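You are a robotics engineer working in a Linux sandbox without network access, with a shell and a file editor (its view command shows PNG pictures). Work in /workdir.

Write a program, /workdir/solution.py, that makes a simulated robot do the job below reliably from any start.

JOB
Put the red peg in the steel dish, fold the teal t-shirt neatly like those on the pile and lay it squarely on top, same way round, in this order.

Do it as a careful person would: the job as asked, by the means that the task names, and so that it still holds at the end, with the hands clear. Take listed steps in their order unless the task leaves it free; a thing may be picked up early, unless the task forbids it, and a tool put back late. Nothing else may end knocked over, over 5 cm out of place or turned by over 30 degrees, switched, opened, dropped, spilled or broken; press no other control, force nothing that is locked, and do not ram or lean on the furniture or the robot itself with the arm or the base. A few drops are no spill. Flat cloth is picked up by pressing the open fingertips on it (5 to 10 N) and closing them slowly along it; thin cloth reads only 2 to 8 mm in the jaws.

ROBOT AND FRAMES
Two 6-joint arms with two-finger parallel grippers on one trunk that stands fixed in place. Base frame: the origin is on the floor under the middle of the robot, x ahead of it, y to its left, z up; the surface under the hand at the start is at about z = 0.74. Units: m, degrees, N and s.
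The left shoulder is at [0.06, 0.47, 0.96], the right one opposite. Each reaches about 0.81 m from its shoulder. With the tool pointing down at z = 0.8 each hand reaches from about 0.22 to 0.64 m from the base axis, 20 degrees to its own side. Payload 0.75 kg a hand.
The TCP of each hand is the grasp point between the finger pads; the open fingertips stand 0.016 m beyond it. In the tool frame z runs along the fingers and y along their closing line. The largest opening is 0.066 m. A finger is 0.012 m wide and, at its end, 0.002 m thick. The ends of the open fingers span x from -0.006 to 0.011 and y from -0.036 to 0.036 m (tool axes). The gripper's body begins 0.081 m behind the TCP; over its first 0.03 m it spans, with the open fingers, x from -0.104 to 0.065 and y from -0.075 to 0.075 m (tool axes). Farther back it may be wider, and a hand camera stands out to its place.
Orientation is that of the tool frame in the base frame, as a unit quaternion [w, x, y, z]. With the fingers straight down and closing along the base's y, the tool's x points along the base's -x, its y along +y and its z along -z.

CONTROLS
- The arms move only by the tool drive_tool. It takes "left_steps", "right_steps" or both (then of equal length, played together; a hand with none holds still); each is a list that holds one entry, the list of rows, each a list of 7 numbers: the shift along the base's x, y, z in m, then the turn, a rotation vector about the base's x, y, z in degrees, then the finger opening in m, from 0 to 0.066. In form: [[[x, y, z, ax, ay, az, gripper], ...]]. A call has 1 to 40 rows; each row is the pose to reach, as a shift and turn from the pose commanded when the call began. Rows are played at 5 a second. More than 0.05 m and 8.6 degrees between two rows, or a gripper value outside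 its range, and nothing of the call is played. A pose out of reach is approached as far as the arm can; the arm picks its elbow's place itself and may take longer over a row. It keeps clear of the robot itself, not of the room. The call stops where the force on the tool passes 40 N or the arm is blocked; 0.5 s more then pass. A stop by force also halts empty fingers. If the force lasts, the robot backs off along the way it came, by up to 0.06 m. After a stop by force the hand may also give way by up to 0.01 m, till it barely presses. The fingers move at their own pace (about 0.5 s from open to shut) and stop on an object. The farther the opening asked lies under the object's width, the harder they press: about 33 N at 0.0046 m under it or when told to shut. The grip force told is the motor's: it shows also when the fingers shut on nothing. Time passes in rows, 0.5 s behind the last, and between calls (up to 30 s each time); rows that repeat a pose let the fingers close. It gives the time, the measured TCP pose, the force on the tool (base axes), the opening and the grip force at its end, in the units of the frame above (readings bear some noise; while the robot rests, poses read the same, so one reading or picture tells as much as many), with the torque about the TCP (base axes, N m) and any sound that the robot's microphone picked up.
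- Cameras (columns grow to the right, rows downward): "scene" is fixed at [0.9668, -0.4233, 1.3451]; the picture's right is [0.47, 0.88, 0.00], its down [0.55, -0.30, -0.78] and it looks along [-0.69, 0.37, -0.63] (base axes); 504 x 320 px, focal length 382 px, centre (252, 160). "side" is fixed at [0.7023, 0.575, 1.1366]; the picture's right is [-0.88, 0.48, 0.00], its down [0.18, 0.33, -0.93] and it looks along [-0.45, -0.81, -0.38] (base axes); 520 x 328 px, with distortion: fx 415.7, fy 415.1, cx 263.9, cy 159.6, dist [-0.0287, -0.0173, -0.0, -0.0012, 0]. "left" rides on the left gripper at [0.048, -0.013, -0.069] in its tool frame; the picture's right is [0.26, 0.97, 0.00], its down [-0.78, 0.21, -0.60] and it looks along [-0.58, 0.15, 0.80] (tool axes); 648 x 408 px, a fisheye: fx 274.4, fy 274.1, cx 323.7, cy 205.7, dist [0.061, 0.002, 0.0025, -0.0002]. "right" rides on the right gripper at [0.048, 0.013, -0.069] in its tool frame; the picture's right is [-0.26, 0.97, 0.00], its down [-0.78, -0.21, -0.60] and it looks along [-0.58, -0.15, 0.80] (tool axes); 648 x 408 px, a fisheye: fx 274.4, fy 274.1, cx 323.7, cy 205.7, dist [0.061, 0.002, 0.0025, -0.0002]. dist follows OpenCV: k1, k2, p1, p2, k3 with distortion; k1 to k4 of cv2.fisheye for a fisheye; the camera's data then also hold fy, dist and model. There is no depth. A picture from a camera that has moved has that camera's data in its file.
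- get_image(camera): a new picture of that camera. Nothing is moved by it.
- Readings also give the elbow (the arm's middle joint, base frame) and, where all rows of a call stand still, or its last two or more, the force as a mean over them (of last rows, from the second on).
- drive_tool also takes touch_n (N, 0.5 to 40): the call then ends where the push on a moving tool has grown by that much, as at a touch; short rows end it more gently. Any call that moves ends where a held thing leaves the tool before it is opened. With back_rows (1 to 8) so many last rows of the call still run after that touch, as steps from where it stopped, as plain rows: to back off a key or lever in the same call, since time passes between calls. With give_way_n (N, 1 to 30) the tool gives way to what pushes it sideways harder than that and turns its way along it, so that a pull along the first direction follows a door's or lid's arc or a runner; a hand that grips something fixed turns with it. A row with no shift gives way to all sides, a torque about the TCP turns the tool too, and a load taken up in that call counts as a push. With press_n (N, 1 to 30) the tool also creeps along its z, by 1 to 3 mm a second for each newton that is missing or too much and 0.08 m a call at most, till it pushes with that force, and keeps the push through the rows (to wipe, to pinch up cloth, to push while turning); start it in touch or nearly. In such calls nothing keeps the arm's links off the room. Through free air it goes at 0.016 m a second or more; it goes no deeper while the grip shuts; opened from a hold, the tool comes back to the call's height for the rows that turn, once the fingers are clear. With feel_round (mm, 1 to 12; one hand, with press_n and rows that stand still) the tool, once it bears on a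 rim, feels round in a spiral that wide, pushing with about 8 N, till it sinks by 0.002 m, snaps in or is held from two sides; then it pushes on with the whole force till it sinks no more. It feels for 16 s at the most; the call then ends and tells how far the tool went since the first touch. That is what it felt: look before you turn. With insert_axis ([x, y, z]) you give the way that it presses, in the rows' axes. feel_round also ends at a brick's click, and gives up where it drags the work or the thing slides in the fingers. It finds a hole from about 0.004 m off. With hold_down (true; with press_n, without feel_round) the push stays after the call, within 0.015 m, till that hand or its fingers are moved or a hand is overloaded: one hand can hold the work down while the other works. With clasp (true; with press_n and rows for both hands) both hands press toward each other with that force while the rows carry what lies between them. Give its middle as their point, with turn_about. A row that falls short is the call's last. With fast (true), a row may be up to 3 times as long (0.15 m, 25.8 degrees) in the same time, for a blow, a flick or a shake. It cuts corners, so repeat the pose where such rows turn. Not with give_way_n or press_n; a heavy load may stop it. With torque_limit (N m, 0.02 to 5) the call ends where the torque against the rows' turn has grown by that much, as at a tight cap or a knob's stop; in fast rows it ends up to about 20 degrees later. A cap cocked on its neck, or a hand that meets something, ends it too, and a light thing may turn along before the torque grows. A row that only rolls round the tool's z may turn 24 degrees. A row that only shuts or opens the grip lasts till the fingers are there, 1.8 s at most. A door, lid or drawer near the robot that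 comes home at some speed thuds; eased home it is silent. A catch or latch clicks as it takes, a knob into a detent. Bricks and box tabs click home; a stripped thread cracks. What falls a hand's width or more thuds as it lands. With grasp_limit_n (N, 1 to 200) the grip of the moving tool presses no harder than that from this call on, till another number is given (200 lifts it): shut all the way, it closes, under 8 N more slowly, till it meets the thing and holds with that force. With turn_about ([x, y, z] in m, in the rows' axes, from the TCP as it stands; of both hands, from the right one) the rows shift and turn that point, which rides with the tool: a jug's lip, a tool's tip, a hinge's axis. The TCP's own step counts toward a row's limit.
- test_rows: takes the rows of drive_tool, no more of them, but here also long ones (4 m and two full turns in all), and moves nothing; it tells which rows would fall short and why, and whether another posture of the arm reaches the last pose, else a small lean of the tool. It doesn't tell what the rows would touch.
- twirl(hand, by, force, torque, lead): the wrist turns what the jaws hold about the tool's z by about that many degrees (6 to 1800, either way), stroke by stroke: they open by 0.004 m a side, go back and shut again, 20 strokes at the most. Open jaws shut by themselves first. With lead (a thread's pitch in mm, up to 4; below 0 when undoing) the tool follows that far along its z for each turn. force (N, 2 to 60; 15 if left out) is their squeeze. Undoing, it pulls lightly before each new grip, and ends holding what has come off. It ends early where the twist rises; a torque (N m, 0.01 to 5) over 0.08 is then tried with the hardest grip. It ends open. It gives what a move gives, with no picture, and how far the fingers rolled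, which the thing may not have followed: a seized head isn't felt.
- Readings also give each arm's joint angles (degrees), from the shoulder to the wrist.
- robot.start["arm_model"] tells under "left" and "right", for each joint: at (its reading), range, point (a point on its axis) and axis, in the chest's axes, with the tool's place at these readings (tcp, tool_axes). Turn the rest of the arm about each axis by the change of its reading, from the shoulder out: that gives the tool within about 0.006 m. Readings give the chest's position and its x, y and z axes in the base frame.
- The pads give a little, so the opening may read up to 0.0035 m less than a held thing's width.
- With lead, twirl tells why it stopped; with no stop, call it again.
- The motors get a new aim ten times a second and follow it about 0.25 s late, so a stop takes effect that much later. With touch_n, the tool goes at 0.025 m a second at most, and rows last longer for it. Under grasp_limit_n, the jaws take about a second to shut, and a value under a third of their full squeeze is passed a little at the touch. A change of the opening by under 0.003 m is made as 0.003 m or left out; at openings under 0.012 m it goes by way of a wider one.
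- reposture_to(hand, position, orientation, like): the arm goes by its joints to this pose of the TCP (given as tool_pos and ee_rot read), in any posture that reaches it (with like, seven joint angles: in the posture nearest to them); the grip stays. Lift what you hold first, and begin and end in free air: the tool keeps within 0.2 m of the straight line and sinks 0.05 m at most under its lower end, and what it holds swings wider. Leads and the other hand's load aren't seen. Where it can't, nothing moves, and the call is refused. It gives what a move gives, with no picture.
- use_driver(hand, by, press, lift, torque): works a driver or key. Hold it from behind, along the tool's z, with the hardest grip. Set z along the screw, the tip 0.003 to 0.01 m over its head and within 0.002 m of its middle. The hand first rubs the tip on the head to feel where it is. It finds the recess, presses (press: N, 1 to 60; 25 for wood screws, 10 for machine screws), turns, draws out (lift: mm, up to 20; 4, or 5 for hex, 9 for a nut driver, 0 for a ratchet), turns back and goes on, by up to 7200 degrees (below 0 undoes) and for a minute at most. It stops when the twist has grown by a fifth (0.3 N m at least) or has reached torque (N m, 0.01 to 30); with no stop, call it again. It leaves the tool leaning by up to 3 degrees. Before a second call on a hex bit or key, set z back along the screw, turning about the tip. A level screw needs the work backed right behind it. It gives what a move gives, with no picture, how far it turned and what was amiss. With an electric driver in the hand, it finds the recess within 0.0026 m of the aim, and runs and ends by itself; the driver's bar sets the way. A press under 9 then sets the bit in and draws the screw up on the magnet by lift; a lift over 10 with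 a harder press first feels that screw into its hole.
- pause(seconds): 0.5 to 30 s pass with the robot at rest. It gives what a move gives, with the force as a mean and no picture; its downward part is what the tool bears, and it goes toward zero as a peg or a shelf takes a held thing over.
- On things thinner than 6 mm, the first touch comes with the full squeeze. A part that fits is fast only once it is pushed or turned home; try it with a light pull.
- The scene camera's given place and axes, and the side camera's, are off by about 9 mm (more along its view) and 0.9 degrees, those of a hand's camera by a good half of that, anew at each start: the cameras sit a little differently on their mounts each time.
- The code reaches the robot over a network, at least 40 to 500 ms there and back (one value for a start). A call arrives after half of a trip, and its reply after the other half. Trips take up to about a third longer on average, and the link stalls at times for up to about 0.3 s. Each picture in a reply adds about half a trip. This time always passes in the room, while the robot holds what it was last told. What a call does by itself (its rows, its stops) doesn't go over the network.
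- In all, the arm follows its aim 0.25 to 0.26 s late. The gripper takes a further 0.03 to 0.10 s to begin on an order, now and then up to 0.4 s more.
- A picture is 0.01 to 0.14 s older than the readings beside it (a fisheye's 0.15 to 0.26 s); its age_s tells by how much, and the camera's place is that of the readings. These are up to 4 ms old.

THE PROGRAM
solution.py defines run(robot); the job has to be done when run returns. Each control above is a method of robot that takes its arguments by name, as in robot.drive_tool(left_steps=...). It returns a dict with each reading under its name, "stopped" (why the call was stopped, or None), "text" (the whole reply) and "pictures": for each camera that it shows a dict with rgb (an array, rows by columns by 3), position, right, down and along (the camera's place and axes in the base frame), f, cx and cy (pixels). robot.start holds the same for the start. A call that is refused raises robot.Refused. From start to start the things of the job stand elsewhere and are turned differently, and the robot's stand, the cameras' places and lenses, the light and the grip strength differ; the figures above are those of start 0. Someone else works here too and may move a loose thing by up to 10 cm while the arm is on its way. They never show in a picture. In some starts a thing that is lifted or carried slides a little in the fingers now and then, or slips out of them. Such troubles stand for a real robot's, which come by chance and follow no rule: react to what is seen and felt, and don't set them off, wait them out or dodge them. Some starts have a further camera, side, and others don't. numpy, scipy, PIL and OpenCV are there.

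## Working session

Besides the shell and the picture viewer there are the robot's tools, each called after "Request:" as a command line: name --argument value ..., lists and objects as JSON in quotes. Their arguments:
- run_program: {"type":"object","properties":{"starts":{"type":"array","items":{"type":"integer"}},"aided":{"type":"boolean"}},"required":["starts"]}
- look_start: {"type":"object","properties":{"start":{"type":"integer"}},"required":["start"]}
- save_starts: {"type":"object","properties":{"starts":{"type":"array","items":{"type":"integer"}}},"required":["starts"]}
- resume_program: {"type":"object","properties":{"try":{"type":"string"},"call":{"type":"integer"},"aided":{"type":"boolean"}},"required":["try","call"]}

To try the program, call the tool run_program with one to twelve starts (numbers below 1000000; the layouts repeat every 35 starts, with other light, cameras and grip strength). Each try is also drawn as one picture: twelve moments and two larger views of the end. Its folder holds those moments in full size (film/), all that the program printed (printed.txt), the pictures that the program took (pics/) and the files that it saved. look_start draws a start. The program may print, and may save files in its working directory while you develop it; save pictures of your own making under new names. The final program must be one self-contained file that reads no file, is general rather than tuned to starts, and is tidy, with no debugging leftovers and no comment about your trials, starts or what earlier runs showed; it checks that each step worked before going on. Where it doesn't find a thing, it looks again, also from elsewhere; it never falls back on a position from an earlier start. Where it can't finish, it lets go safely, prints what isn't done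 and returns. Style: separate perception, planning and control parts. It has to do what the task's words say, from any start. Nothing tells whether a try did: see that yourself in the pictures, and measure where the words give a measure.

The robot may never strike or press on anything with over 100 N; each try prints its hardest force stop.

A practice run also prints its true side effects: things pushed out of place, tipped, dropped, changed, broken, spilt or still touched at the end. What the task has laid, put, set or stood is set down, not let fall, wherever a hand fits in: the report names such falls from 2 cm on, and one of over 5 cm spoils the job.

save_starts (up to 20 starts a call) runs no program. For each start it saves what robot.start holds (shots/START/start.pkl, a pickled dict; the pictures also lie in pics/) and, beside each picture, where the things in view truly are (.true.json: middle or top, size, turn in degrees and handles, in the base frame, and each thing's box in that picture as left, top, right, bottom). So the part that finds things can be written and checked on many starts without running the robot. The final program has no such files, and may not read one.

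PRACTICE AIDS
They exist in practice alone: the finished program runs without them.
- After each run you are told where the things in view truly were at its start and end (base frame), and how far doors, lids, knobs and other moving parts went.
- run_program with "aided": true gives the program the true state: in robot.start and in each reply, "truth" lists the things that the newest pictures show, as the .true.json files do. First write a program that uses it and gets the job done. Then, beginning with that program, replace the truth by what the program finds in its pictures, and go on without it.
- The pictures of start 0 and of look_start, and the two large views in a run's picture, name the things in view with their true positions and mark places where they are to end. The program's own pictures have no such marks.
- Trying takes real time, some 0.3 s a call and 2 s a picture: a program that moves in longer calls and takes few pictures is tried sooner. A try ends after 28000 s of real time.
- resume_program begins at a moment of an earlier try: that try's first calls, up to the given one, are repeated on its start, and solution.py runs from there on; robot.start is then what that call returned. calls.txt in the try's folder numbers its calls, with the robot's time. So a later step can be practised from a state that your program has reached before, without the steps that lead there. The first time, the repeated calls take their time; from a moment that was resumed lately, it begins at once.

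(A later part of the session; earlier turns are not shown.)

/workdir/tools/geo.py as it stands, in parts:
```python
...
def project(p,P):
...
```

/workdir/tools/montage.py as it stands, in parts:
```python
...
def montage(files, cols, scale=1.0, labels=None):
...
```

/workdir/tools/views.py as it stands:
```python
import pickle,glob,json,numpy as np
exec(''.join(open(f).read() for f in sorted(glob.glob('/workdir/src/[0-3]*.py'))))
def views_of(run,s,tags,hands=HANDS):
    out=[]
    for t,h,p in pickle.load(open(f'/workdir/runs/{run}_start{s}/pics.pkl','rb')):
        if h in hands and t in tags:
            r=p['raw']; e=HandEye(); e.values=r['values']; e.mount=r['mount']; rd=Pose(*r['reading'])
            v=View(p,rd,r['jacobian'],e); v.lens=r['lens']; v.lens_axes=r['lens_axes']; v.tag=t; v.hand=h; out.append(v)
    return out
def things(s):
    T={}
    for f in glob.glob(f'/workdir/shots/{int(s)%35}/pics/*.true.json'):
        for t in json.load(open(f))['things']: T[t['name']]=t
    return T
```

Request:
run_program --starts '[0,3,6,7,9,11,4,1,2,5,8,10]'

```text
start 0: the program ran to its end; ended at 257 s after 149 calls; force stops 0; side effects: none; picture: runs/012_start0/film.png
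truly, at the start (base frame, m): red peg middle [0.318, -0.205, 0.748], turned -177.0 degrees; tee dish top [0.56, -0.35, 0.744], turned -90.0 degrees; teal t-shirt middle [0.492, 0.151, 0.742], its own corners (two of the hem, then the upper outer ends) [[0.312, -0.07, 0.742], [0.225, 0.252, 0.742], [0.537, 0.425, 0.743], [0.668, -0.062, 0.743]], the middle of its top edge [0.688, 0.204, 0.742], 100% lying open; folded orange t-shirt middle [0.345, -0.433, 0.792], turned -87.0 degrees; folded yellow t-shirt middle [0.358, -0.431, 0.771], turned -86.0 degrees; steel dish middle [0.56, -0.35, 0.754], turned -90.0 degrees; folded red t-shirt middle [0.351, -0.428, 0.75], turned -89.0 degrees; red peg box middle [0.43, -0.605, 0.755], turned -3.0 degrees; yellow laundry soap middle [0.295, -0.605, 0.755], turned 3.0 degrees; green starch box middle [0.42, -0.7, 0.756], turned 1.0 degrees; purple whitener bottle middle [0.53, -0.71, 0.775], turned -90.0 degrees
truly, at the end (base frame, m): red peg middle [0.555, -0.352, 0.752], turned 89.0 degrees; tee dish top [0.56, -0.35, 0.744], turned -90.0 degrees; teal t-shirt middle [0.369, -0.451, 0.821], its own corners (two of the hem, then the upper outer ends) [[0.433, -0.456, 0.831], [0.437, -0.407, 0.812], [0.474, -0.528, 0.749], [0.387, -0.398, 0.819]], the middle of its top edge [0.459, -0.443, 0.834], 22% lying open; folded orange t-shirt middle [0.345, -0.433, 0.792], turned -87.0 degrees; folded yellow t-shirt middle [0.358, -0.431, 0.771], turned -86.0 degrees; folded red t-shirt middle [0.351, -0.428, 0.75], turned -89.0 degrees; black display block middle [0.465, 0.54, 0.746], turned -90.0 degrees; yellow laundry soap middle [0.295, -0.605, 0.755], turned 3.0 degrees; red peg box middle [0.43, -0.605, 0.755],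 turned -3.0 degrees; silver key cap middle [0.37, 0.54, 0.75], turned 180.0 degrees; silver key cap middle [0.295, 0.485, 0.75], turned 180.0 degrees; blue detergent bar middle [0.29, -0.7, 0.753], turned -2.0 degrees; steel dish middle [0.56, -0.35, 0.754], turned -90.0 degrees; silver key cap middle [0.295, 0.54, 0.75], turned 180.0 degrees; green starch box middle [0.42, -0.7, 0.756], turned 1.0 degrees; silver key cap middle [0.37, 0.595, 0.75], turned 180.0 degrees

start 3: the program ran to its end; ended at 194 s after 141 calls; force stops 0; side effects: none; picture: runs/012_start3/film.png
truly, at the start (base frame, m): red peg middle [0.437, -0.194, 0.748], turned 38.0 degrees; tee dish top [0.56, -0.35, 0.744], turned -90.0 degrees; teal t-shirt middle [0.517, 0.13, 0.742], its own corners (two of the hem, then the upper outer ends) [[0.31, -0.066, 0.742], [0.265, 0.264, 0.742], [0.597, 0.395, 0.743], [0.665, -0.105, 0.743]], the middle of its top edge [0.718, 0.157, 0.742], 100% lying open; folded orange t-shirt middle [0.342, -0.424, 0.792], turned -88.0 degrees; folded yellow t-shirt middle [0.355, -0.423, 0.771], turned -87.0 degrees; folded red t-shirt middle [0.347, -0.42, 0.75], turned -90.0 degrees; steel dish middle [0.56, -0.35, 0.754], turned -90.0 degrees
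truly, at the end (base frame, m): red peg middle [0.557, -0.356, 0.752], turned -92.0 degrees; tee dish top [0.56, -0.35, 0.744], turned -90.0 degrees; teal t-shirt middle [0.386, -0.442, 0.815], its own corners (two of the hem, then the upper outer ends) [[0.448, -0.439, 0.818], [0.384, -0.304, 0.802], [0.474, -0.449, 0.741], [0.414, -0.45, 0.83]], the middle of its top edge [0.46, -0.487, 0.815], 24% lying open; folded orange t-shirt middle [0.342, -0.424, 0.792], turned -88.0 degrees; folded yellow t-shirt middle [0.355, -0.423, 0.771], turned -87.0 degrees; green key cap middle [0.37, 0.485, 0.75], turned 180.0 degrees; black display block middle [0.465, 0.54, 0.746], turned -90.0 degrees; folded red t-shirt middle [0.347, -0.42, 0.75], turned -90.0 degrees; silver key cap middle [0.37, 0.54, 0.75], turned 180.0 degrees; yellow laundry soap middle [0.295, -0.605, 0.755], turned 3.0 degrees; silver key cap middle [0.295, 0.485, 0.75], turned 180.0 degrees; red peg box middle [0.43, -0.605, 0.755], turned -3.0 degrees; silver key cap middle [0.295, 0.54, 0.75], turned 180.0 degrees; silver key cap middle [0.37, 0.595, 0.75], turned 180.0 degrees; blue detergent bar middle [0.29, -0.7, 0.753], turned -2.0 degrees; steel dish middle [0.56, -0.35, 0.754], turned -90.0 degrees

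start 6: the program ran to its end; ended at 196 s after 141 calls; force stops 0; side effects: none; picture: runs/012_start6/film.png
truly, at the start (base frame, m): red peg middle [0.283, -0.172, 0.748], turned -126.0 degrees; tee dish top [0.56, -0.35, 0.744], turned -90.0 degrees; teal t-shirt middle [0.493, 0.182, 0.742], its own corners (two of the hem, then the upper outer ends) [[0.288, -0.016, 0.742], [0.24, 0.314, 0.742], [0.571, 0.448, 0.743], [0.643, -0.052, 0.743]], the middle of its top edge [0.694, 0.211, 0.742], 100% lying open; folded orange t-shirt middle [0.343, -0.39, 0.792], turned -87.0 degrees; folded yellow t-shirt middle [0.356, -0.388, 0.771], turned -86.0 degrees; folded red t-shirt middle [0.349, -0.385, 0.75], turned -88.0 degrees; steel dish middle [0.56, -0.35, 0.754], turned -90.0 degrees; yellow laundry soap middle [0.295, -0.605, 0.755], turned 3.0 degrees; red peg box middle [0.43, -0.605, 0.755], turned -3.0 degrees
truly, at the end (base frame, m): red peg middle [0.556, -0.354, 0.752], turned 88.0 degrees; tee dish top [0.557, -0.351, 0.744], turned -90.0 degrees; teal t-shirt middle [0.369, -0.392, 0.82], its own corners (two of the hem, then the upper outer ends) [[0.478, -0.391, 0.787], [0.474, -0.428, 0.805], [0.449, -0.48, 0.794], [0.447, -0.312, 0.776]], the middle of its top edge [0.434, -0.433, 0.829], 28% lying open; folded orange t-shirt middle [0.343, -0.39, 0.792], turned -87.0 degrees; folded yellow t-shirt middle [0.356, -0.388, 0.771], turned -86.0 degrees; folded red t-shirt middle [0.349, -0.385, 0.75], turned -88.0 degrees; green key cap middle [0.37, 0.485, 0.75], turned 180.0 degrees; yellow laundry soap middle [0.295, -0.605, 0.755], turned 3.0 degrees; black display block middle [0.465, 0.54, 0.746], turned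 -90.0 degrees; red peg box middle [0.43, -0.605, 0.755], turned -3.0 degrees; silver key cap middle [0.295, 0.485, 0.75], turned 180.0 degrees; steel dish middle [0.557, -0.351, 0.754], turned -90.0 degrees; silver key cap middle [0.37, 0.54, 0.75], turned -180.0 degrees; blue detergent bar middle [0.29, -0.7, 0.753], turned -2.0 degrees; silver key cap middle [0.295, 0.54, 0.75], turned -180.0 degrees

start 7: the program ran to its end; ended at 239 s after 161 calls; force stops 0; side effects: none; picture: runs/012_start7/film.png
truly, at the start (base frame, m): red peg middle [0.386, -0.184, 0.748], turned 26.0 degrees; tee dish top [0.51, -0.35, 0.744], turned -90.0 degrees; teal t-shirt middle [0.453, 0.11, 0.742], its own corners (two of the hem, then the upper outer ends) [[0.254, -0.095, 0.742], [0.196, 0.233, 0.742], [0.522, 0.378, 0.743], [0.61, -0.118, 0.743]], the middle of its top edge [0.653, 0.145, 0.742], 100% lying open; folded orange t-shirt middle [0.302, -0.422, 0.792], turned -91.0 degrees; folded yellow t-shirt middle [0.313, -0.425, 0.771], turned -90.0 degrees; steel dish middle [0.51, -0.35, 0.754], turned -90.0 degrees; folded red t-shirt middle [0.306, -0.421, 0.75], turned -93.0 degrees; red peg box middle [0.38, -0.605, 0.755], turned -3.0 degrees; yellow laundry soap middle [0.245, -0.605, 0.755], turned 3.0 degrees
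truly, at the end (base frame, m): red peg middle [0.505, -0.356, 0.752], turned -88.0 degrees; tee dish top [0.508, -0.351, 0.744], turned -90.0 degrees; teal t-shirt middle [0.347, -0.447, 0.818], its own corners (two of the hem, then the upper outer ends) [[0.399, -0.45, 0.829], [0.441, -0.425, 0.767], [0.431, -0.402, 0.743], [0.379, -0.416, 0.83]], the middle of its top edge [0.428, -0.473, 0.813], 20% lying open; folded orange t-shirt middle [0.302, -0.422, 0.792], turned -91.0 degrees; folded yellow t-shirt middle [0.313, -0.425, 0.771], turned -90.0 degrees; folded red t-shirt middle [0.306, -0.421, 0.75], turned -93.0 degrees; yellow laundry soap middle [0.245, -0.605, 0.755], turned 3.0 degrees; black display block middle [0.415, 0.54, 0.746], turned -90.0 degrees; green key cap middle [0.32, 0.485, 0.75], turned 180.0 degrees; red peg box middle [0.38, -0.605, 0.755], turned -3.0 degrees; silver key cap middle [0.32, 0.54, 0.75], turned 180.0 degrees; steel dish middle [0.508, -0.351, 0.754], turned -90.0 degrees; blue detergent bar middle [0.24, -0.7, 0.753], turned -2.0 degrees; silver key cap middle [0.245, 0.485, 0.75], turned 180.0 degrees; green starch box middle [0.37, -0.7, 0.756], turned 1.0 degrees; silver key cap middle [0.32, 0.595, 0.75], turned 180.0 degrees

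start 9: the program ran to its end; ended at 192 s after 149 calls; force stops 0; side effects: none; picture: runs/012_start9/film.png
truly, at the start (base frame, m): red peg middle [0.332, -0.154, 0.748], turned -148.0 degrees; tee dish top [0.51, -0.3, 0.744], turned -90.0 degrees; teal t-shirt middle [0.438, 0.18, 0.742], its own corners (two of the hem, then the upper outer ends) [[0.222, -0.006, 0.742], [0.193, 0.326, 0.742], [0.531, 0.442, 0.743], [0.574, -0.061, 0.743]], the middle of its top edge [0.64, 0.198, 0.742], 100% lying open; folded orange t-shirt middle [0.297, -0.328, 0.792], turned -95.0 degrees; folded yellow t-shirt middle [0.307, -0.334, 0.771], turned -94.0 degrees; folded red t-shirt middle [0.301, -0.33, 0.75], turned -97.0 degrees; steel dish middle [0.51, -0.3, 0.754], turned -90.0 degrees; red peg box middle [0.38, -0.555, 0.755], turned -3.0 degrees; yellow laundry soap middle [0.245, -0.555, 0.755], turned 3.0 degrees
truly, at the end (base frame, m): red peg middle [0.51, -0.305, 0.752], turned 89.0 degrees; tee dish top [0.51, -0.3, 0.744], turned -90.0 degrees; teal t-shirt middle [0.313, -0.328, 0.819], its own corners (two of the hem, then the upper outer ends) [[0.406, -0.26, 0.792], [0.395, -0.345, 0.824], [0.355, -0.314, 0.839], [0.406, -0.258, 0.788]], the middle of its top edge [0.382, -0.371, 0.82], 26% lying open; folded orange t-shirt middle [0.297, -0.328, 0.792], turned -95.0 degrees; folded yellow t-shirt middle [0.307, -0.334, 0.771], turned -94.0 degrees; folded red t-shirt middle [0.301, -0.33, 0.75], turned -97.0 degrees; yellow laundry soap middle [0.245, -0.555, 0.755], turned 3.0 degrees; red peg box middle [0.38, -0.555, 0.755], turned -3.0 degrees; steel dish middle [0.51, -0.3, 0.754], turned -90.0 degrees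; black display block middle [0.415, 0.59, 0.746], turned -90.0 degrees; blue detergent bar middle [0.24, -0.65, 0.753], turned -2.0 degrees

start 11: the program ran to its end; ended at 202 s after 141 calls; force stops 0; side effects: none; picture: runs/012_start11/film.png
truly, at the start (base frame, m): red peg middle [0.444, -0.211, 0.748], turned -60.0 degrees; tee dish top [0.56, -0.35, 0.744], turned -90.0 degrees; teal t-shirt middle [0.471, 0.111, 0.742], its own corners (two of the hem, then the upper outer ends) [[0.265, -0.086, 0.742], [0.219, 0.243, 0.742], [0.55, 0.377, 0.743], [0.62, -0.123, 0.743]], the middle of its top edge [0.672, 0.139, 0.742], 100% lying open; folded orange t-shirt middle [0.344, -0.411, 0.792], turned -87.0 degrees; folded yellow t-shirt middle [0.357, -0.41, 0.771], turned -86.0 degrees; folded red t-shirt middle [0.351, -0.407, 0.75], turned -89.0 degrees; steel dish middle [0.56, -0.35, 0.754], turned -90.0 degrees; red peg box middle [0.43, -0.605, 0.755], turned -3.0 degrees; yellow laundry soap middle [0.295, -0.605, 0.755], turned 3.0 degrees
truly, at the end (base frame, m): red peg middle [0.557, -0.349, 0.752], turned -89.0 degrees; tee dish top [0.562, -0.35, 0.744], turned -90.0 degrees; teal t-shirt middle [0.386, -0.385, 0.814], its own corners (two of the hem, then the upper outer ends) [[0.415, -0.289, 0.747], [0.472, -0.411, 0.807], [0.418, -0.352, 0.834], [0.451, -0.325, 0.741]], the middle of its top edge [0.463, -0.424, 0.813], 23% lying open; folded orange t-shirt middle [0.344, -0.411, 0.792], turned -87.0 degrees; folded yellow t-shirt middle [0.357, -0.41, 0.771], turned -86.0 degrees; folded red t-shirt middle [0.351, -0.407, 0.75], turned -89.0 degrees; yellow laundry soap middle [0.295, -0.605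, 0.755], turned 3.0 degrees; red peg box middle [0.43, -0.605, 0.755], turned -3.0 degrees; green key cap middle [0.37, 0.485, 0.75], turned 180.0 degrees; steel dish middle [0.562, -0.35, 0.754], turned -90.0 degrees; black display block middle [0.465, 0.54, 0.746], turned -90.0 degrees; blue detergent bar middle [0.29, -0.7, 0.753], turned -2.0 degrees; silver key cap middle [0.295, 0.485, 0.75], turned 180.0 degrees; green starch box middle [0.42, -0.7, 0.756], turned 1.0 degrees; silver key cap middle [0.37, 0.54, 0.75], turned 180.0 degrees

start 4: the program ran to its end; ended at 191 s after 141 calls; force stops 0; side effects: none; picture: runs/012_start4/film.png
truly, at the start (base frame, m): red peg middle [0.341, -0.177, 0.748], turned 46.0 degrees; tee dish top [0.51, -0.35, 0.744], turned -90.0 degrees; teal t-shirt middle [0.431, 0.15, 0.742], its own corners (two of the hem, then the upper outer ends) [[0.219, -0.041, 0.742], [0.183, 0.29, 0.742], [0.518, 0.413, 0.743], [0.573, -0.089, 0.743]], the middle of its top edge [0.633, 0.172, 0.742], 100% lying open; steel dish middle [0.51, -0.35, 0.754], turned -90.0 degrees; folded orange t-shirt middle [0.294, -0.401, 0.792], turned -92.0 degrees; red peg box middle [0.38, -0.605, 0.755], turned -3.0 degrees; folded yellow t-shirt middle [0.305, -0.403, 0.771], turned -91.0 degrees; folded red t-shirt middle [0.298, -0.4, 0.75], turned -93.0 degrees; purple whitener bottle middle [0.48, -0.71, 0.775], turned -90.0 degrees; green starch box middle [0.37, -0.7, 0.756], turned 1.0 degrees; yellow laundry soap middle [0.245, -0.605, 0.755], turned 3.0 degrees; blue detergent bar middle [0.24, -0.7, 0.753], turned -2.0 degrees; leaflet middle [0.714, -0.81, 0.873], turned -90.0 degrees
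truly, at the end (base frame, m): red peg middle [0.51, -0.354, 0.752], turned -88.0 degrees; tee dish top [0.515, -0.35, 0.744], turned -90.0 degrees; teal t-shirt middle [0.307, -0.406, 0.822], its own corners (two of the hem, then the upper outer ends) [[0.391, -0.357, 0.811], [0.387, -0.441, 0.804], [0.352, -0.383, 0.838], [0.315, -0.434, 0.811]], the middle of its top edge [0.413, -0.4, 0.795], 25% lying open; folded orange t-shirt middle [0.294, -0.401, 0.792], turned -92.0 degrees; folded yellow t-shirt middle [0.305, -0.403, 0.771], turned -91.0 degrees; folded red t-shirt middle [0.298, -0.4, 0.75], turned -93.0 degrees; black display block middle [0.415, 0.54, 0.746], turned -90.0 degrees; yellow laundry soap middle [0.245, -0.605, 0.755], turned 3.0 degrees; green key cap middle [0.32, 0.485, 0.75], turned 180.0 degrees; red peg box middle [0.38, -0.605, 0.755], turned -3.0 degrees; silver key cap middle [0.32, 0.54, 0.75], turned -180.0 degrees; silver key cap middle [0.245, 0.485, 0.75], turned 180.0 degrees; steel dish middle [0.515, -0.35, 0.754], turned -90.0 degrees; blue detergent bar middle [0.24, -0.7, 0.753], turned -2.0 degrees; green starch box middle [0.37, -0.7, 0.756], turned 1.0 degrees; silver key cap middle [0.32, 0.595, 0.75], turned 180.0 degrees

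start 1: the program ran to its end; ended at 194 s after 141 calls; force stops 0; side effects: none; picture: runs/012_start1/film.png
truly, at the start (base frame, m): red peg middle [0.264, -0.159, 0.748], turned -177.0 degrees; tee dish top [0.56, -0.35, 0.744], turned -90.0 degrees; teal t-shirt middle [0.465, 0.13, 0.742], its own corners (two of the hem, then the upper outer ends) [[0.257, -0.065, 0.742], [0.214, 0.265, 0.742], [0.547, 0.395, 0.743], [0.611, -0.106, 0.743]], the middle of its top edge [0.666, 0.156, 0.742], 100% lying open; folded orange t-shirt middle [0.358, -0.343, 0.792], turned -92.0 degrees; folded yellow t-shirt middle [0.369, -0.346, 0.771], turned -91.0 degrees; folded red t-shirt middle [0.362, -0.342, 0.75], turned -93.0 degrees; steel dish middle [0.56, -0.35, 0.754], turned -90.0 degrees; red peg box middle [0.43, -0.605, 0.755], turned -3.0 degrees; yellow laundry soap middle [0.295, -0.605, 0.755], turned 3.0 degrees
truly, at the end (base frame, m): red peg middle [0.554, -0.356, 0.752], turned 92.0 degrees; tee dish top [0.557, -0.351, 0.744], turned -90.0 degrees; teal t-shirt middle [0.357, -0.342, 0.819], its own corners (two of the hem, then the upper outer ends) [[0.445, -0.316, 0.811], [0.45, -0.348, 0.808], [0.39, -0.295, 0.832], [0.404, -0.393, 0.817]], the middle of its top edge [0.465, -0.343, 0.816], 24% lying open; folded orange t-shirt middle [0.358, -0.343, 0.792], turned -92.0 degrees; folded yellow t-shirt middle [0.369, -0.346, 0.771], turned -91.0 degrees; folded red t-shirt middle [0.362, -0.342, 0.75], turned -93.0 degrees; green key cap middle [0.37, 0.485, 0.75], turned 180.0 degrees; black display block middle [0.465, 0.54, 0.746], turned -90.0 degrees; steel dish middle [0.557, -0.351, 0.754], turned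 -90.0 degrees; yellow laundry soap middle [0.295, -0.605, 0.755], turned 3.0 degrees; red peg box middle [0.43, -0.605, 0.755], turned -3.0 degrees

start 2: the program ran to its end; ended at 197 s after 141 calls; force stops 0; side effects: none; picture: runs/012_start2/film.png
truly, at the start (base frame, m): red peg middle [0.306, -0.18, 0.748], turned 37.0 degrees; tee dish top [0.56, -0.35, 0.744], turned -90.0 degrees; teal t-shirt middle [0.471, 0.111, 0.742], its own corners (two of the hem, then the upper outer ends) [[0.265, -0.086, 0.742], [0.219, 0.243, 0.742], [0.55, 0.377, 0.743], [0.62, -0.123, 0.743]], the middle of its top edge [0.672, 0.139, 0.742], 100% lying open; folded orange t-shirt middle [0.347, -0.411, 0.792], turned -90.0 degrees; folded yellow t-shirt middle [0.36, -0.412, 0.771], turned -89.0 degrees; steel dish middle [0.56, -0.35, 0.754], turned -90.0 degrees; folded red t-shirt middle [0.351, -0.409, 0.75], turned -91.0 degrees; red peg box middle [0.43, -0.605, 0.755], turned -3.0 degrees; yellow laundry soap middle [0.295, -0.605, 0.755], turned 3.0 degrees; green starch box middle [0.42, -0.7, 0.756], turned 1.0 degrees; purple whitener bottle middle [0.53, -0.71, 0.775], turned -90.0 degrees
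truly, at the end (base frame, m): red peg middle [0.549, -0.355, 0.752], turned -91.0 degrees; tee dish top [0.557, -0.351, 0.744], turned -90.0 degrees; teal t-shirt middle [0.373, -0.413, 0.823], its own corners (two of the hem, then the upper outer ends) [[0.444, -0.345, 0.82], [0.438, -0.463, 0.812], [0.464, -0.418, 0.781], [0.421, -0.423, 0.815]], the middle of its top edge [0.451, -0.372, 0.806], 22% lying open; folded orange t-shirt middle [0.347, -0.411, 0.792], turned -90.0 degrees; folded yellow t-shirt middle [0.36, -0.412, 0.771], turned -89.0 degrees; folded red t-shirt middle [0.351, -0.409, 0.75], turned -91.0 degrees; green key cap middle [0.37, 0.485, 0.75], turned 180.0 degrees; black display block middle [0.465, 0.54, 0.746], turned -90.0 degrees; yellow laundry soap middle [0.295, -0.605, 0.755], turned 3.0 degrees; silver key cap middle [0.295, 0.485, 0.75], turned 180.0 degrees; silver key cap middle [0.37, 0.54, 0.75], turned 180.0 degrees; red peg box middle [0.43, -0.605, 0.755], turned -3.0 degrees; steel dish middle [0.557, -0.351, 0.754], turned -90.0 degrees; silver key cap middle [0.295, 0.54, 0.75], turned 180.0 degrees; blue detergent bar middle [0.29, -0.7, 0.753], turned -2.0 degrees; silver key cap middle [0.37, 0.595, 0.75], turned 180.0 degrees

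start 5: the program ran to its end; ended at 235 s after 141 calls; force stops 0; side effects: none; picture: runs/012_start5/film.png
truly, at the start (base frame, m): red peg middle [0.348, -0.059, 0.748], turned -24.0 degrees; tee dish top [0.51, -0.3, 0.744], turned -90.0 degrees; teal t-shirt middle [0.462, 0.195, 0.742], its own corners (two of the hem, then the upper outer ends) [[0.244, 0.011, 0.742], [0.218, 0.343, 0.742], [0.557, 0.456, 0.743], [0.596, -0.047, 0.743]], the middle of its top edge [0.664, 0.211, 0.742], 100% lying open; folded orange t-shirt middle [0.299, -0.359, 0.792], turned -96.0 degrees; folded yellow t-shirt middle [0.309, -0.365, 0.771], turned -95.0 degrees; folded red t-shirt middle [0.303, -0.361, 0.75], turned -97.0 degrees; steel dish middle [0.51, -0.3, 0.754], turned -90.0 degrees
truly, at the end (base frame, m): red peg middle [0.504, -0.306, 0.752], turned -89.0 degrees; tee dish top [0.509, -0.3, 0.744], turned -90.0 degrees; teal t-shirt middle [0.301, -0.381, 0.819], its own corners (two of the hem, then the upper outer ends) [[0.404, -0.335, 0.809], [0.418, -0.424, 0.795], [0.348, -0.357, 0.831], [0.312, -0.443, 0.812]], the middle of its top edge [0.4, -0.399, 0.82], 24% lying open; folded orange t-shirt middle [0.299, -0.359, 0.792], turned -96.0 degrees; folded yellow t-shirt middle [0.309, -0.365, 0.771], turned -95.0 degrees; folded red t-shirt middle [0.303, -0.361, 0.75], turned -97.0 degrees; yellow laundry soap middle [0.245, -0.555, 0.755], turned 3.0 degrees; red peg box middle [0.38, -0.555, 0.755], turned -3.0 degrees; green key cap middle [0.32, 0.535, 0.75], turned 180.0 degrees; black display block middle [0.415, 0.59, 0.746], turned -90.0 degrees; steel dish middle [0.509, -0.3, 0.754], turned -90.0 degrees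; blue detergent bar middle [0.24, -0.65, 0.753], turned -2.0 degrees; green starch box middle [0.37, -0.65, 0.756], turned 1.0 degrees; silver key cap middle [0.32, 0.59, 0.75], turned 180.0 degrees; silver key cap middle [0.245, 0.535, 0.75], turned 180.0 degrees

start 8: the program ran to its end; ended at 181 s after 141 calls; force stops 0; side effects: none; picture: runs/012_start8/film.png
truly, at the start (base frame, m): red peg middle [0.49, -0.211, 0.748], turned -106.0 degrees; tee dish top [0.56, -0.35, 0.744], turned -90.0 degrees; teal t-shirt middle [0.498, 0.147, 0.742], its own corners (two of the hem, then the upper outer ends) [[0.321, -0.077, 0.742], [0.23, 0.243, 0.742], [0.539, 0.421, 0.743], [0.677, -0.065, 0.743]], the middle of its top edge [0.693, 0.202, 0.742], 100% lying open; folded orange t-shirt middle [0.344, -0.417, 0.792], turned -94.0 degrees; folded yellow t-shirt middle [0.354, -0.422, 0.771], turned -93.0 degrees; folded red t-shirt middle [0.348, -0.418, 0.75], turned -95.0 degrees; steel dish middle [0.56, -0.35, 0.754], turned -90.0 degrees; red peg box middle [0.43, -0.605, 0.755], turned -3.0 degrees; yellow laundry soap middle [0.295, -0.605, 0.755], turned 3.0 degrees
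truly, at the end (base frame, m): red peg middle [0.562, -0.362, 0.752], turned 89.0 degrees; tee dish top [0.56, -0.35, 0.744], turned -90.0 degrees; teal t-shirt middle [0.36, -0.423, 0.817], its own corners (two of the hem, then the upper outer ends) [[0.414, -0.388, 0.813], [0.421, -0.458, 0.82], [0.42, -0.368, 0.825], [0.421, -0.447, 0.81]], the middle of its top edge [0.484, -0.416, 0.798], 27% lying open; folded orange t-shirt middle [0.344, -0.417, 0.792], turned -94.0 degrees; folded yellow t-shirt middle [0.354, -0.422, 0.771], turned -93.0 degrees; folded red t-shirt middle [0.348, -0.418, 0.75], turned -95.0 degrees; yellow laundry soap middle [0.295, -0.605, 0.755], turned 3.0 degrees; green key cap middle [0.37, 0.485, 0.75], turned 180.0 degrees; black display block middle [0.465, 0.54, 0.746], turned -90.0 degrees; red peg box middle [0.43, -0.605, 0.755], turned -3.0 degrees; silver key cap middle [0.37, 0.54, 0.75], turned -180.0 degrees; silver key cap middle [0.295, 0.485, 0.75], turned 180.0 degrees; steel dish middle [0.56, -0.35, 0.754], turned -90.0 degrees; blue detergent bar middle [0.29, -0.7, 0.753], turned -2.0 degrees; green starch box middle [0.42, -0.7, 0.756], turned 1.0 degrees; silver key cap middle [0.295, 0.54, 0.75], turned -180.0 degrees

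start 10: the program ran to its end; ended at 188 s after 141 calls; force stops 0; side effects: none; picture: runs/012_start10/film.png
truly, at the start (base frame, m): red peg middle [0.321, -0.154, 0.748], turned 130.0 degrees; tee dish top [0.51, -0.3, 0.744], turned -90.0 degrees; teal t-shirt middle [0.455, 0.173, 0.742], its own corners (two of the hem, then the upper outer ends) [[0.214, 0.022, 0.742], [0.235, 0.354, 0.742], [0.586, 0.418, 0.743], [0.554, -0.086, 0.743]], the middle of its top edge [0.658, 0.161, 0.742], 100% lying open; folded orange t-shirt middle [0.307, -0.352, 0.792], turned -90.0 degrees; folded yellow t-shirt middle [0.32, -0.353, 0.771], turned -89.0 degrees; folded red t-shirt middle [0.311, -0.35, 0.75], turned -91.0 degrees; steel dish middle [0.51, -0.3, 0.754], turned -90.0 degrees
truly, at the end (base frame, m): red peg middle [0.51, -0.301, 0.752], turned 88.0 degrees; tee dish top [0.51, -0.3, 0.744], turned -90.0 degrees; teal t-shirt middle [0.329, -0.365, 0.82], its own corners (two of the hem, then the upper outer ends) [[0.411, -0.333, 0.812], [0.423, -0.442, 0.79], [0.369, -0.334, 0.822], [0.369, -0.424, 0.814]], the middle of its top edge [0.429, -0.349, 0.808], 26% lying open; folded orange t-shirt middle [0.307, -0.352, 0.792], turned -90.0 degrees; folded yellow t-shirt middle [0.32, -0.353, 0.771], turned -89.0 degrees; folded red t-shirt middle [0.311, -0.35, 0.75], turned -91.0 degrees; yellow laundry soap middle [0.245, -0.555, 0.755], turned 3.0 degrees; red peg box middle [0.38, -0.555, 0.755], turned -3.0 degrees; green key cap middle [0.32, 0.535, 0.75], turned 180.0 degrees; black display block middle [0.415, 0.59, 0.746], turned -90.0 degrees; steel dish middle [0.51, -0.3, 0.754], turned -90.0 degrees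; blue detergent bar middle [0.24, -0.65, 0.753], turned -2.0 degrees; green starch box middle [0.37, -0.65, 0.756], turned 1.0 degrees; silver key cap middle [0.245, 0.535, 0.75], turned 180.0 degrees
```

```bash
cd /workdir && python3 tools/top.py 012 0,3,6,7,9,11,4,1,2,5,8,10 6 0.6 0.17,0.74,-0.2,0.2 strip half
```

```text
(no output)
```

View /workdir/viz/m1.png

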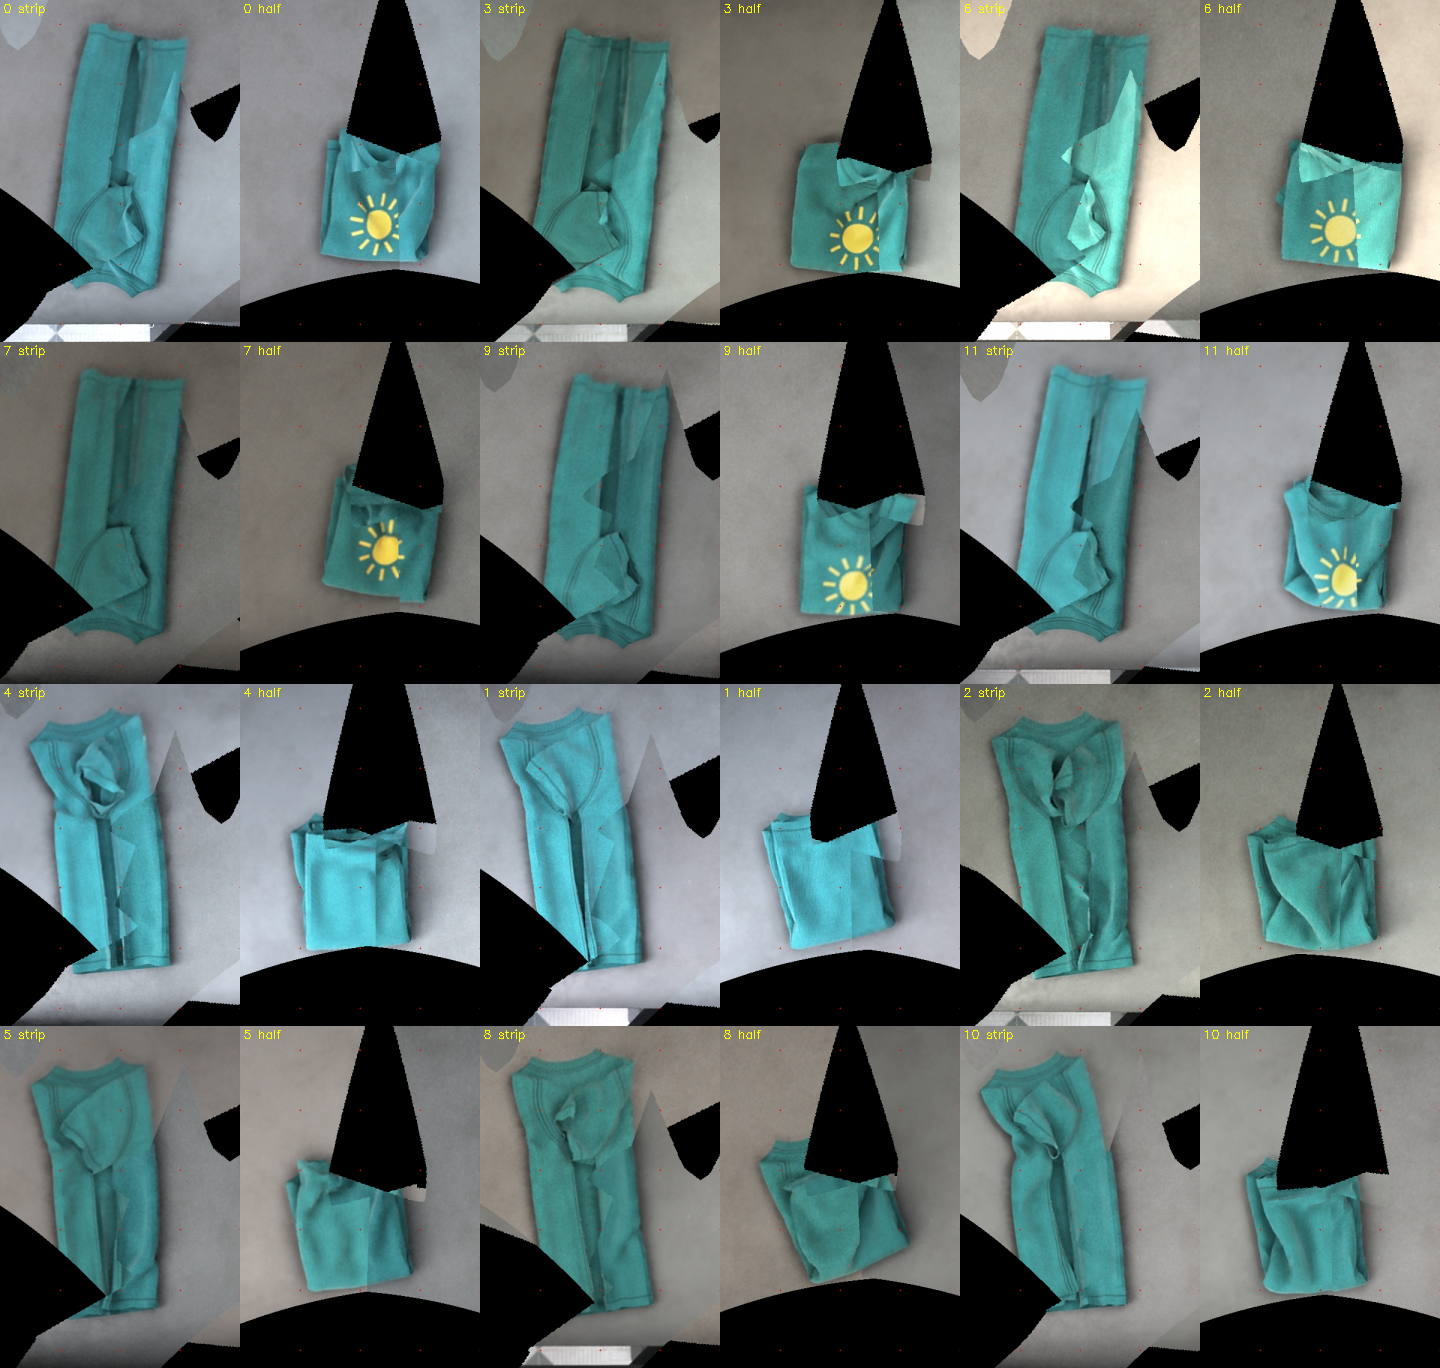

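```bash
cd /workdir && cat > tools/crop.py <<'EOF'
import sys,pickle,glob; sys.path.insert(0,'tools')
from geo import *; from montage import montage
# crop.py run starts cols size x,y,z,r  tag:cam[:index] ...   virtual pinhole view aimed at a point ('P' = pile)
from views import things
def aimed(p,c,r,size):
    if 'model' not in p and 'dist' not in p: p=dict(p,dist=[0]*5,model='pinhole',fy=p['f'])
    o=np.array(p['position']); a=np.array(c)-o; d=np.linalg.norm(a); a/=d
    rt=np.cross(a,[0,0,1]) if abs(a[2])<0.9 else np.cross(a,[1,0,0]); rt/=np.linalg.norm(rt); dn=np.cross(a,rt)
    u=np.linspace(-r,r,size); P=np.array(c)+u[None,:,None]*rt+u[:,None,None]*dn
    uv=project(p,P).astype(np.float32)
    return cv2.remap(p['rgb'],uv[...,0],uv[...,1],cv2.INTER_CUBIC)[:,:,::-1].copy()
if __name__=='__main__':
    run,starts,cols,size=sys.argv[1],sys.argv[2].split(','),int(sys.argv[3]),int(sys.argv[4]); ims=[];labs=[]
    for s in starts:
        A=pickle.load(open(f'runs/{run}_start{s}/pics.pkl','rb')); pile=things(s.split('_')[0])['folded orange t-shirt']['centre']
        for spec in sys.argv[5:]:
            t,cam,i,box=spec.split(':'); b=box.split(',')
            if b[0]=='P': c=np.array(pile)+[0,0,float(b[1])]; r=float(b[2])
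            else: c=list(map(float,b[:3])); r=float(b[3])
            L=[p for tag,k,p in A if tag==t and k==cam]
            ims.append(aimed(L[int(i)],c,r,size) if len(L)>max(int(i),-int(i)-1) else np.zeros((size,size,3),np.uint8)); labs.append(f'{s} {t}')
    cv2.imwrite('viz/m1.png',montage(ims,cols,1.0,labs))
EOF
sed -n 1,30p tools/geo.py; python3 tools/crop.py 012 0,3,9,4,1,8 6 240 hanging:scene:0:0.36,0,0.92,0.2 hanging:left:0:0.36,0,0.92,0.2 hanging:scene:1:P,0.12,0.24 laying:scene:0:P,0.08,0.22 laid:scene:0:P,0.04,0.2 end:right:0:P,0.03,0.18
```

```text
import numpy as np, cv2, json
def load_pic(png):
    d=json.load(open(png[:-4]+'.json'))
    for k in ('position','right','down','along'): d[k]=np.array(d[k],float)
    d['rgb']=cv2.imread(png)[:,:,::-1].copy()
    return d
def project(p,P):
    P=np.asarray(P,float)
    q=P-p['position']
    x,y,z=q@p['right'],q@p['down'],q@p['along']
    fx=p['f']; fy=p.get('fy',fx)
    if p.get('model')=='fisheye':
        r=np.hypot(x,y); th=np.arctan2(r,z); k=p['dist']
        td=th*(1+k[0]*th**2+k[1]*th**4+k[2]*th**6+k[3]*th**8)
        s=td/np.maximum(r,1e-9); u=x*s; v=y*s
    else:
        z=np.where(z>1e-3,z,1e-3)
        u=x/z; v=y/z
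        if 'dist' in p:
            k1,k2,p1,p2,k3=p['dist']; r2=np.minimum(u*u+v*v,1.5)
            s=1+k1*r2+k2*r2**2+k3*r2**3
            u,v=u*s+2*p1*u*v+p2*(r2+2*u*u), v*s+p1*(r2+2*v*v)+2*p2*u*v
    return np.stack([u*fx+p['cx'],v*fy+p['cy']],-1)
def topview(p,z=0.742,x0=0.1,x1=0.85,y0=-0.65,y1=0.55,res=0.001):
    xs=np.arange(x1,x0,-res); ys=np.arange(y1,y0,-res)
    X,Y=np.meshgrid(xs,ys,indexing='ij')
    uv=project(p,np.stack([X,Y,np.full_like(X,z)],-1)).astype(np.float32)
    return cv2.remap(p['rgb'],uv[...,0],uv[...,1],cv2.INTER_CUBIC)
def rays(p,uv):
    uv=np.asarray(uv,float); fx=p['f']; fy=p.get('fy',fx)
```

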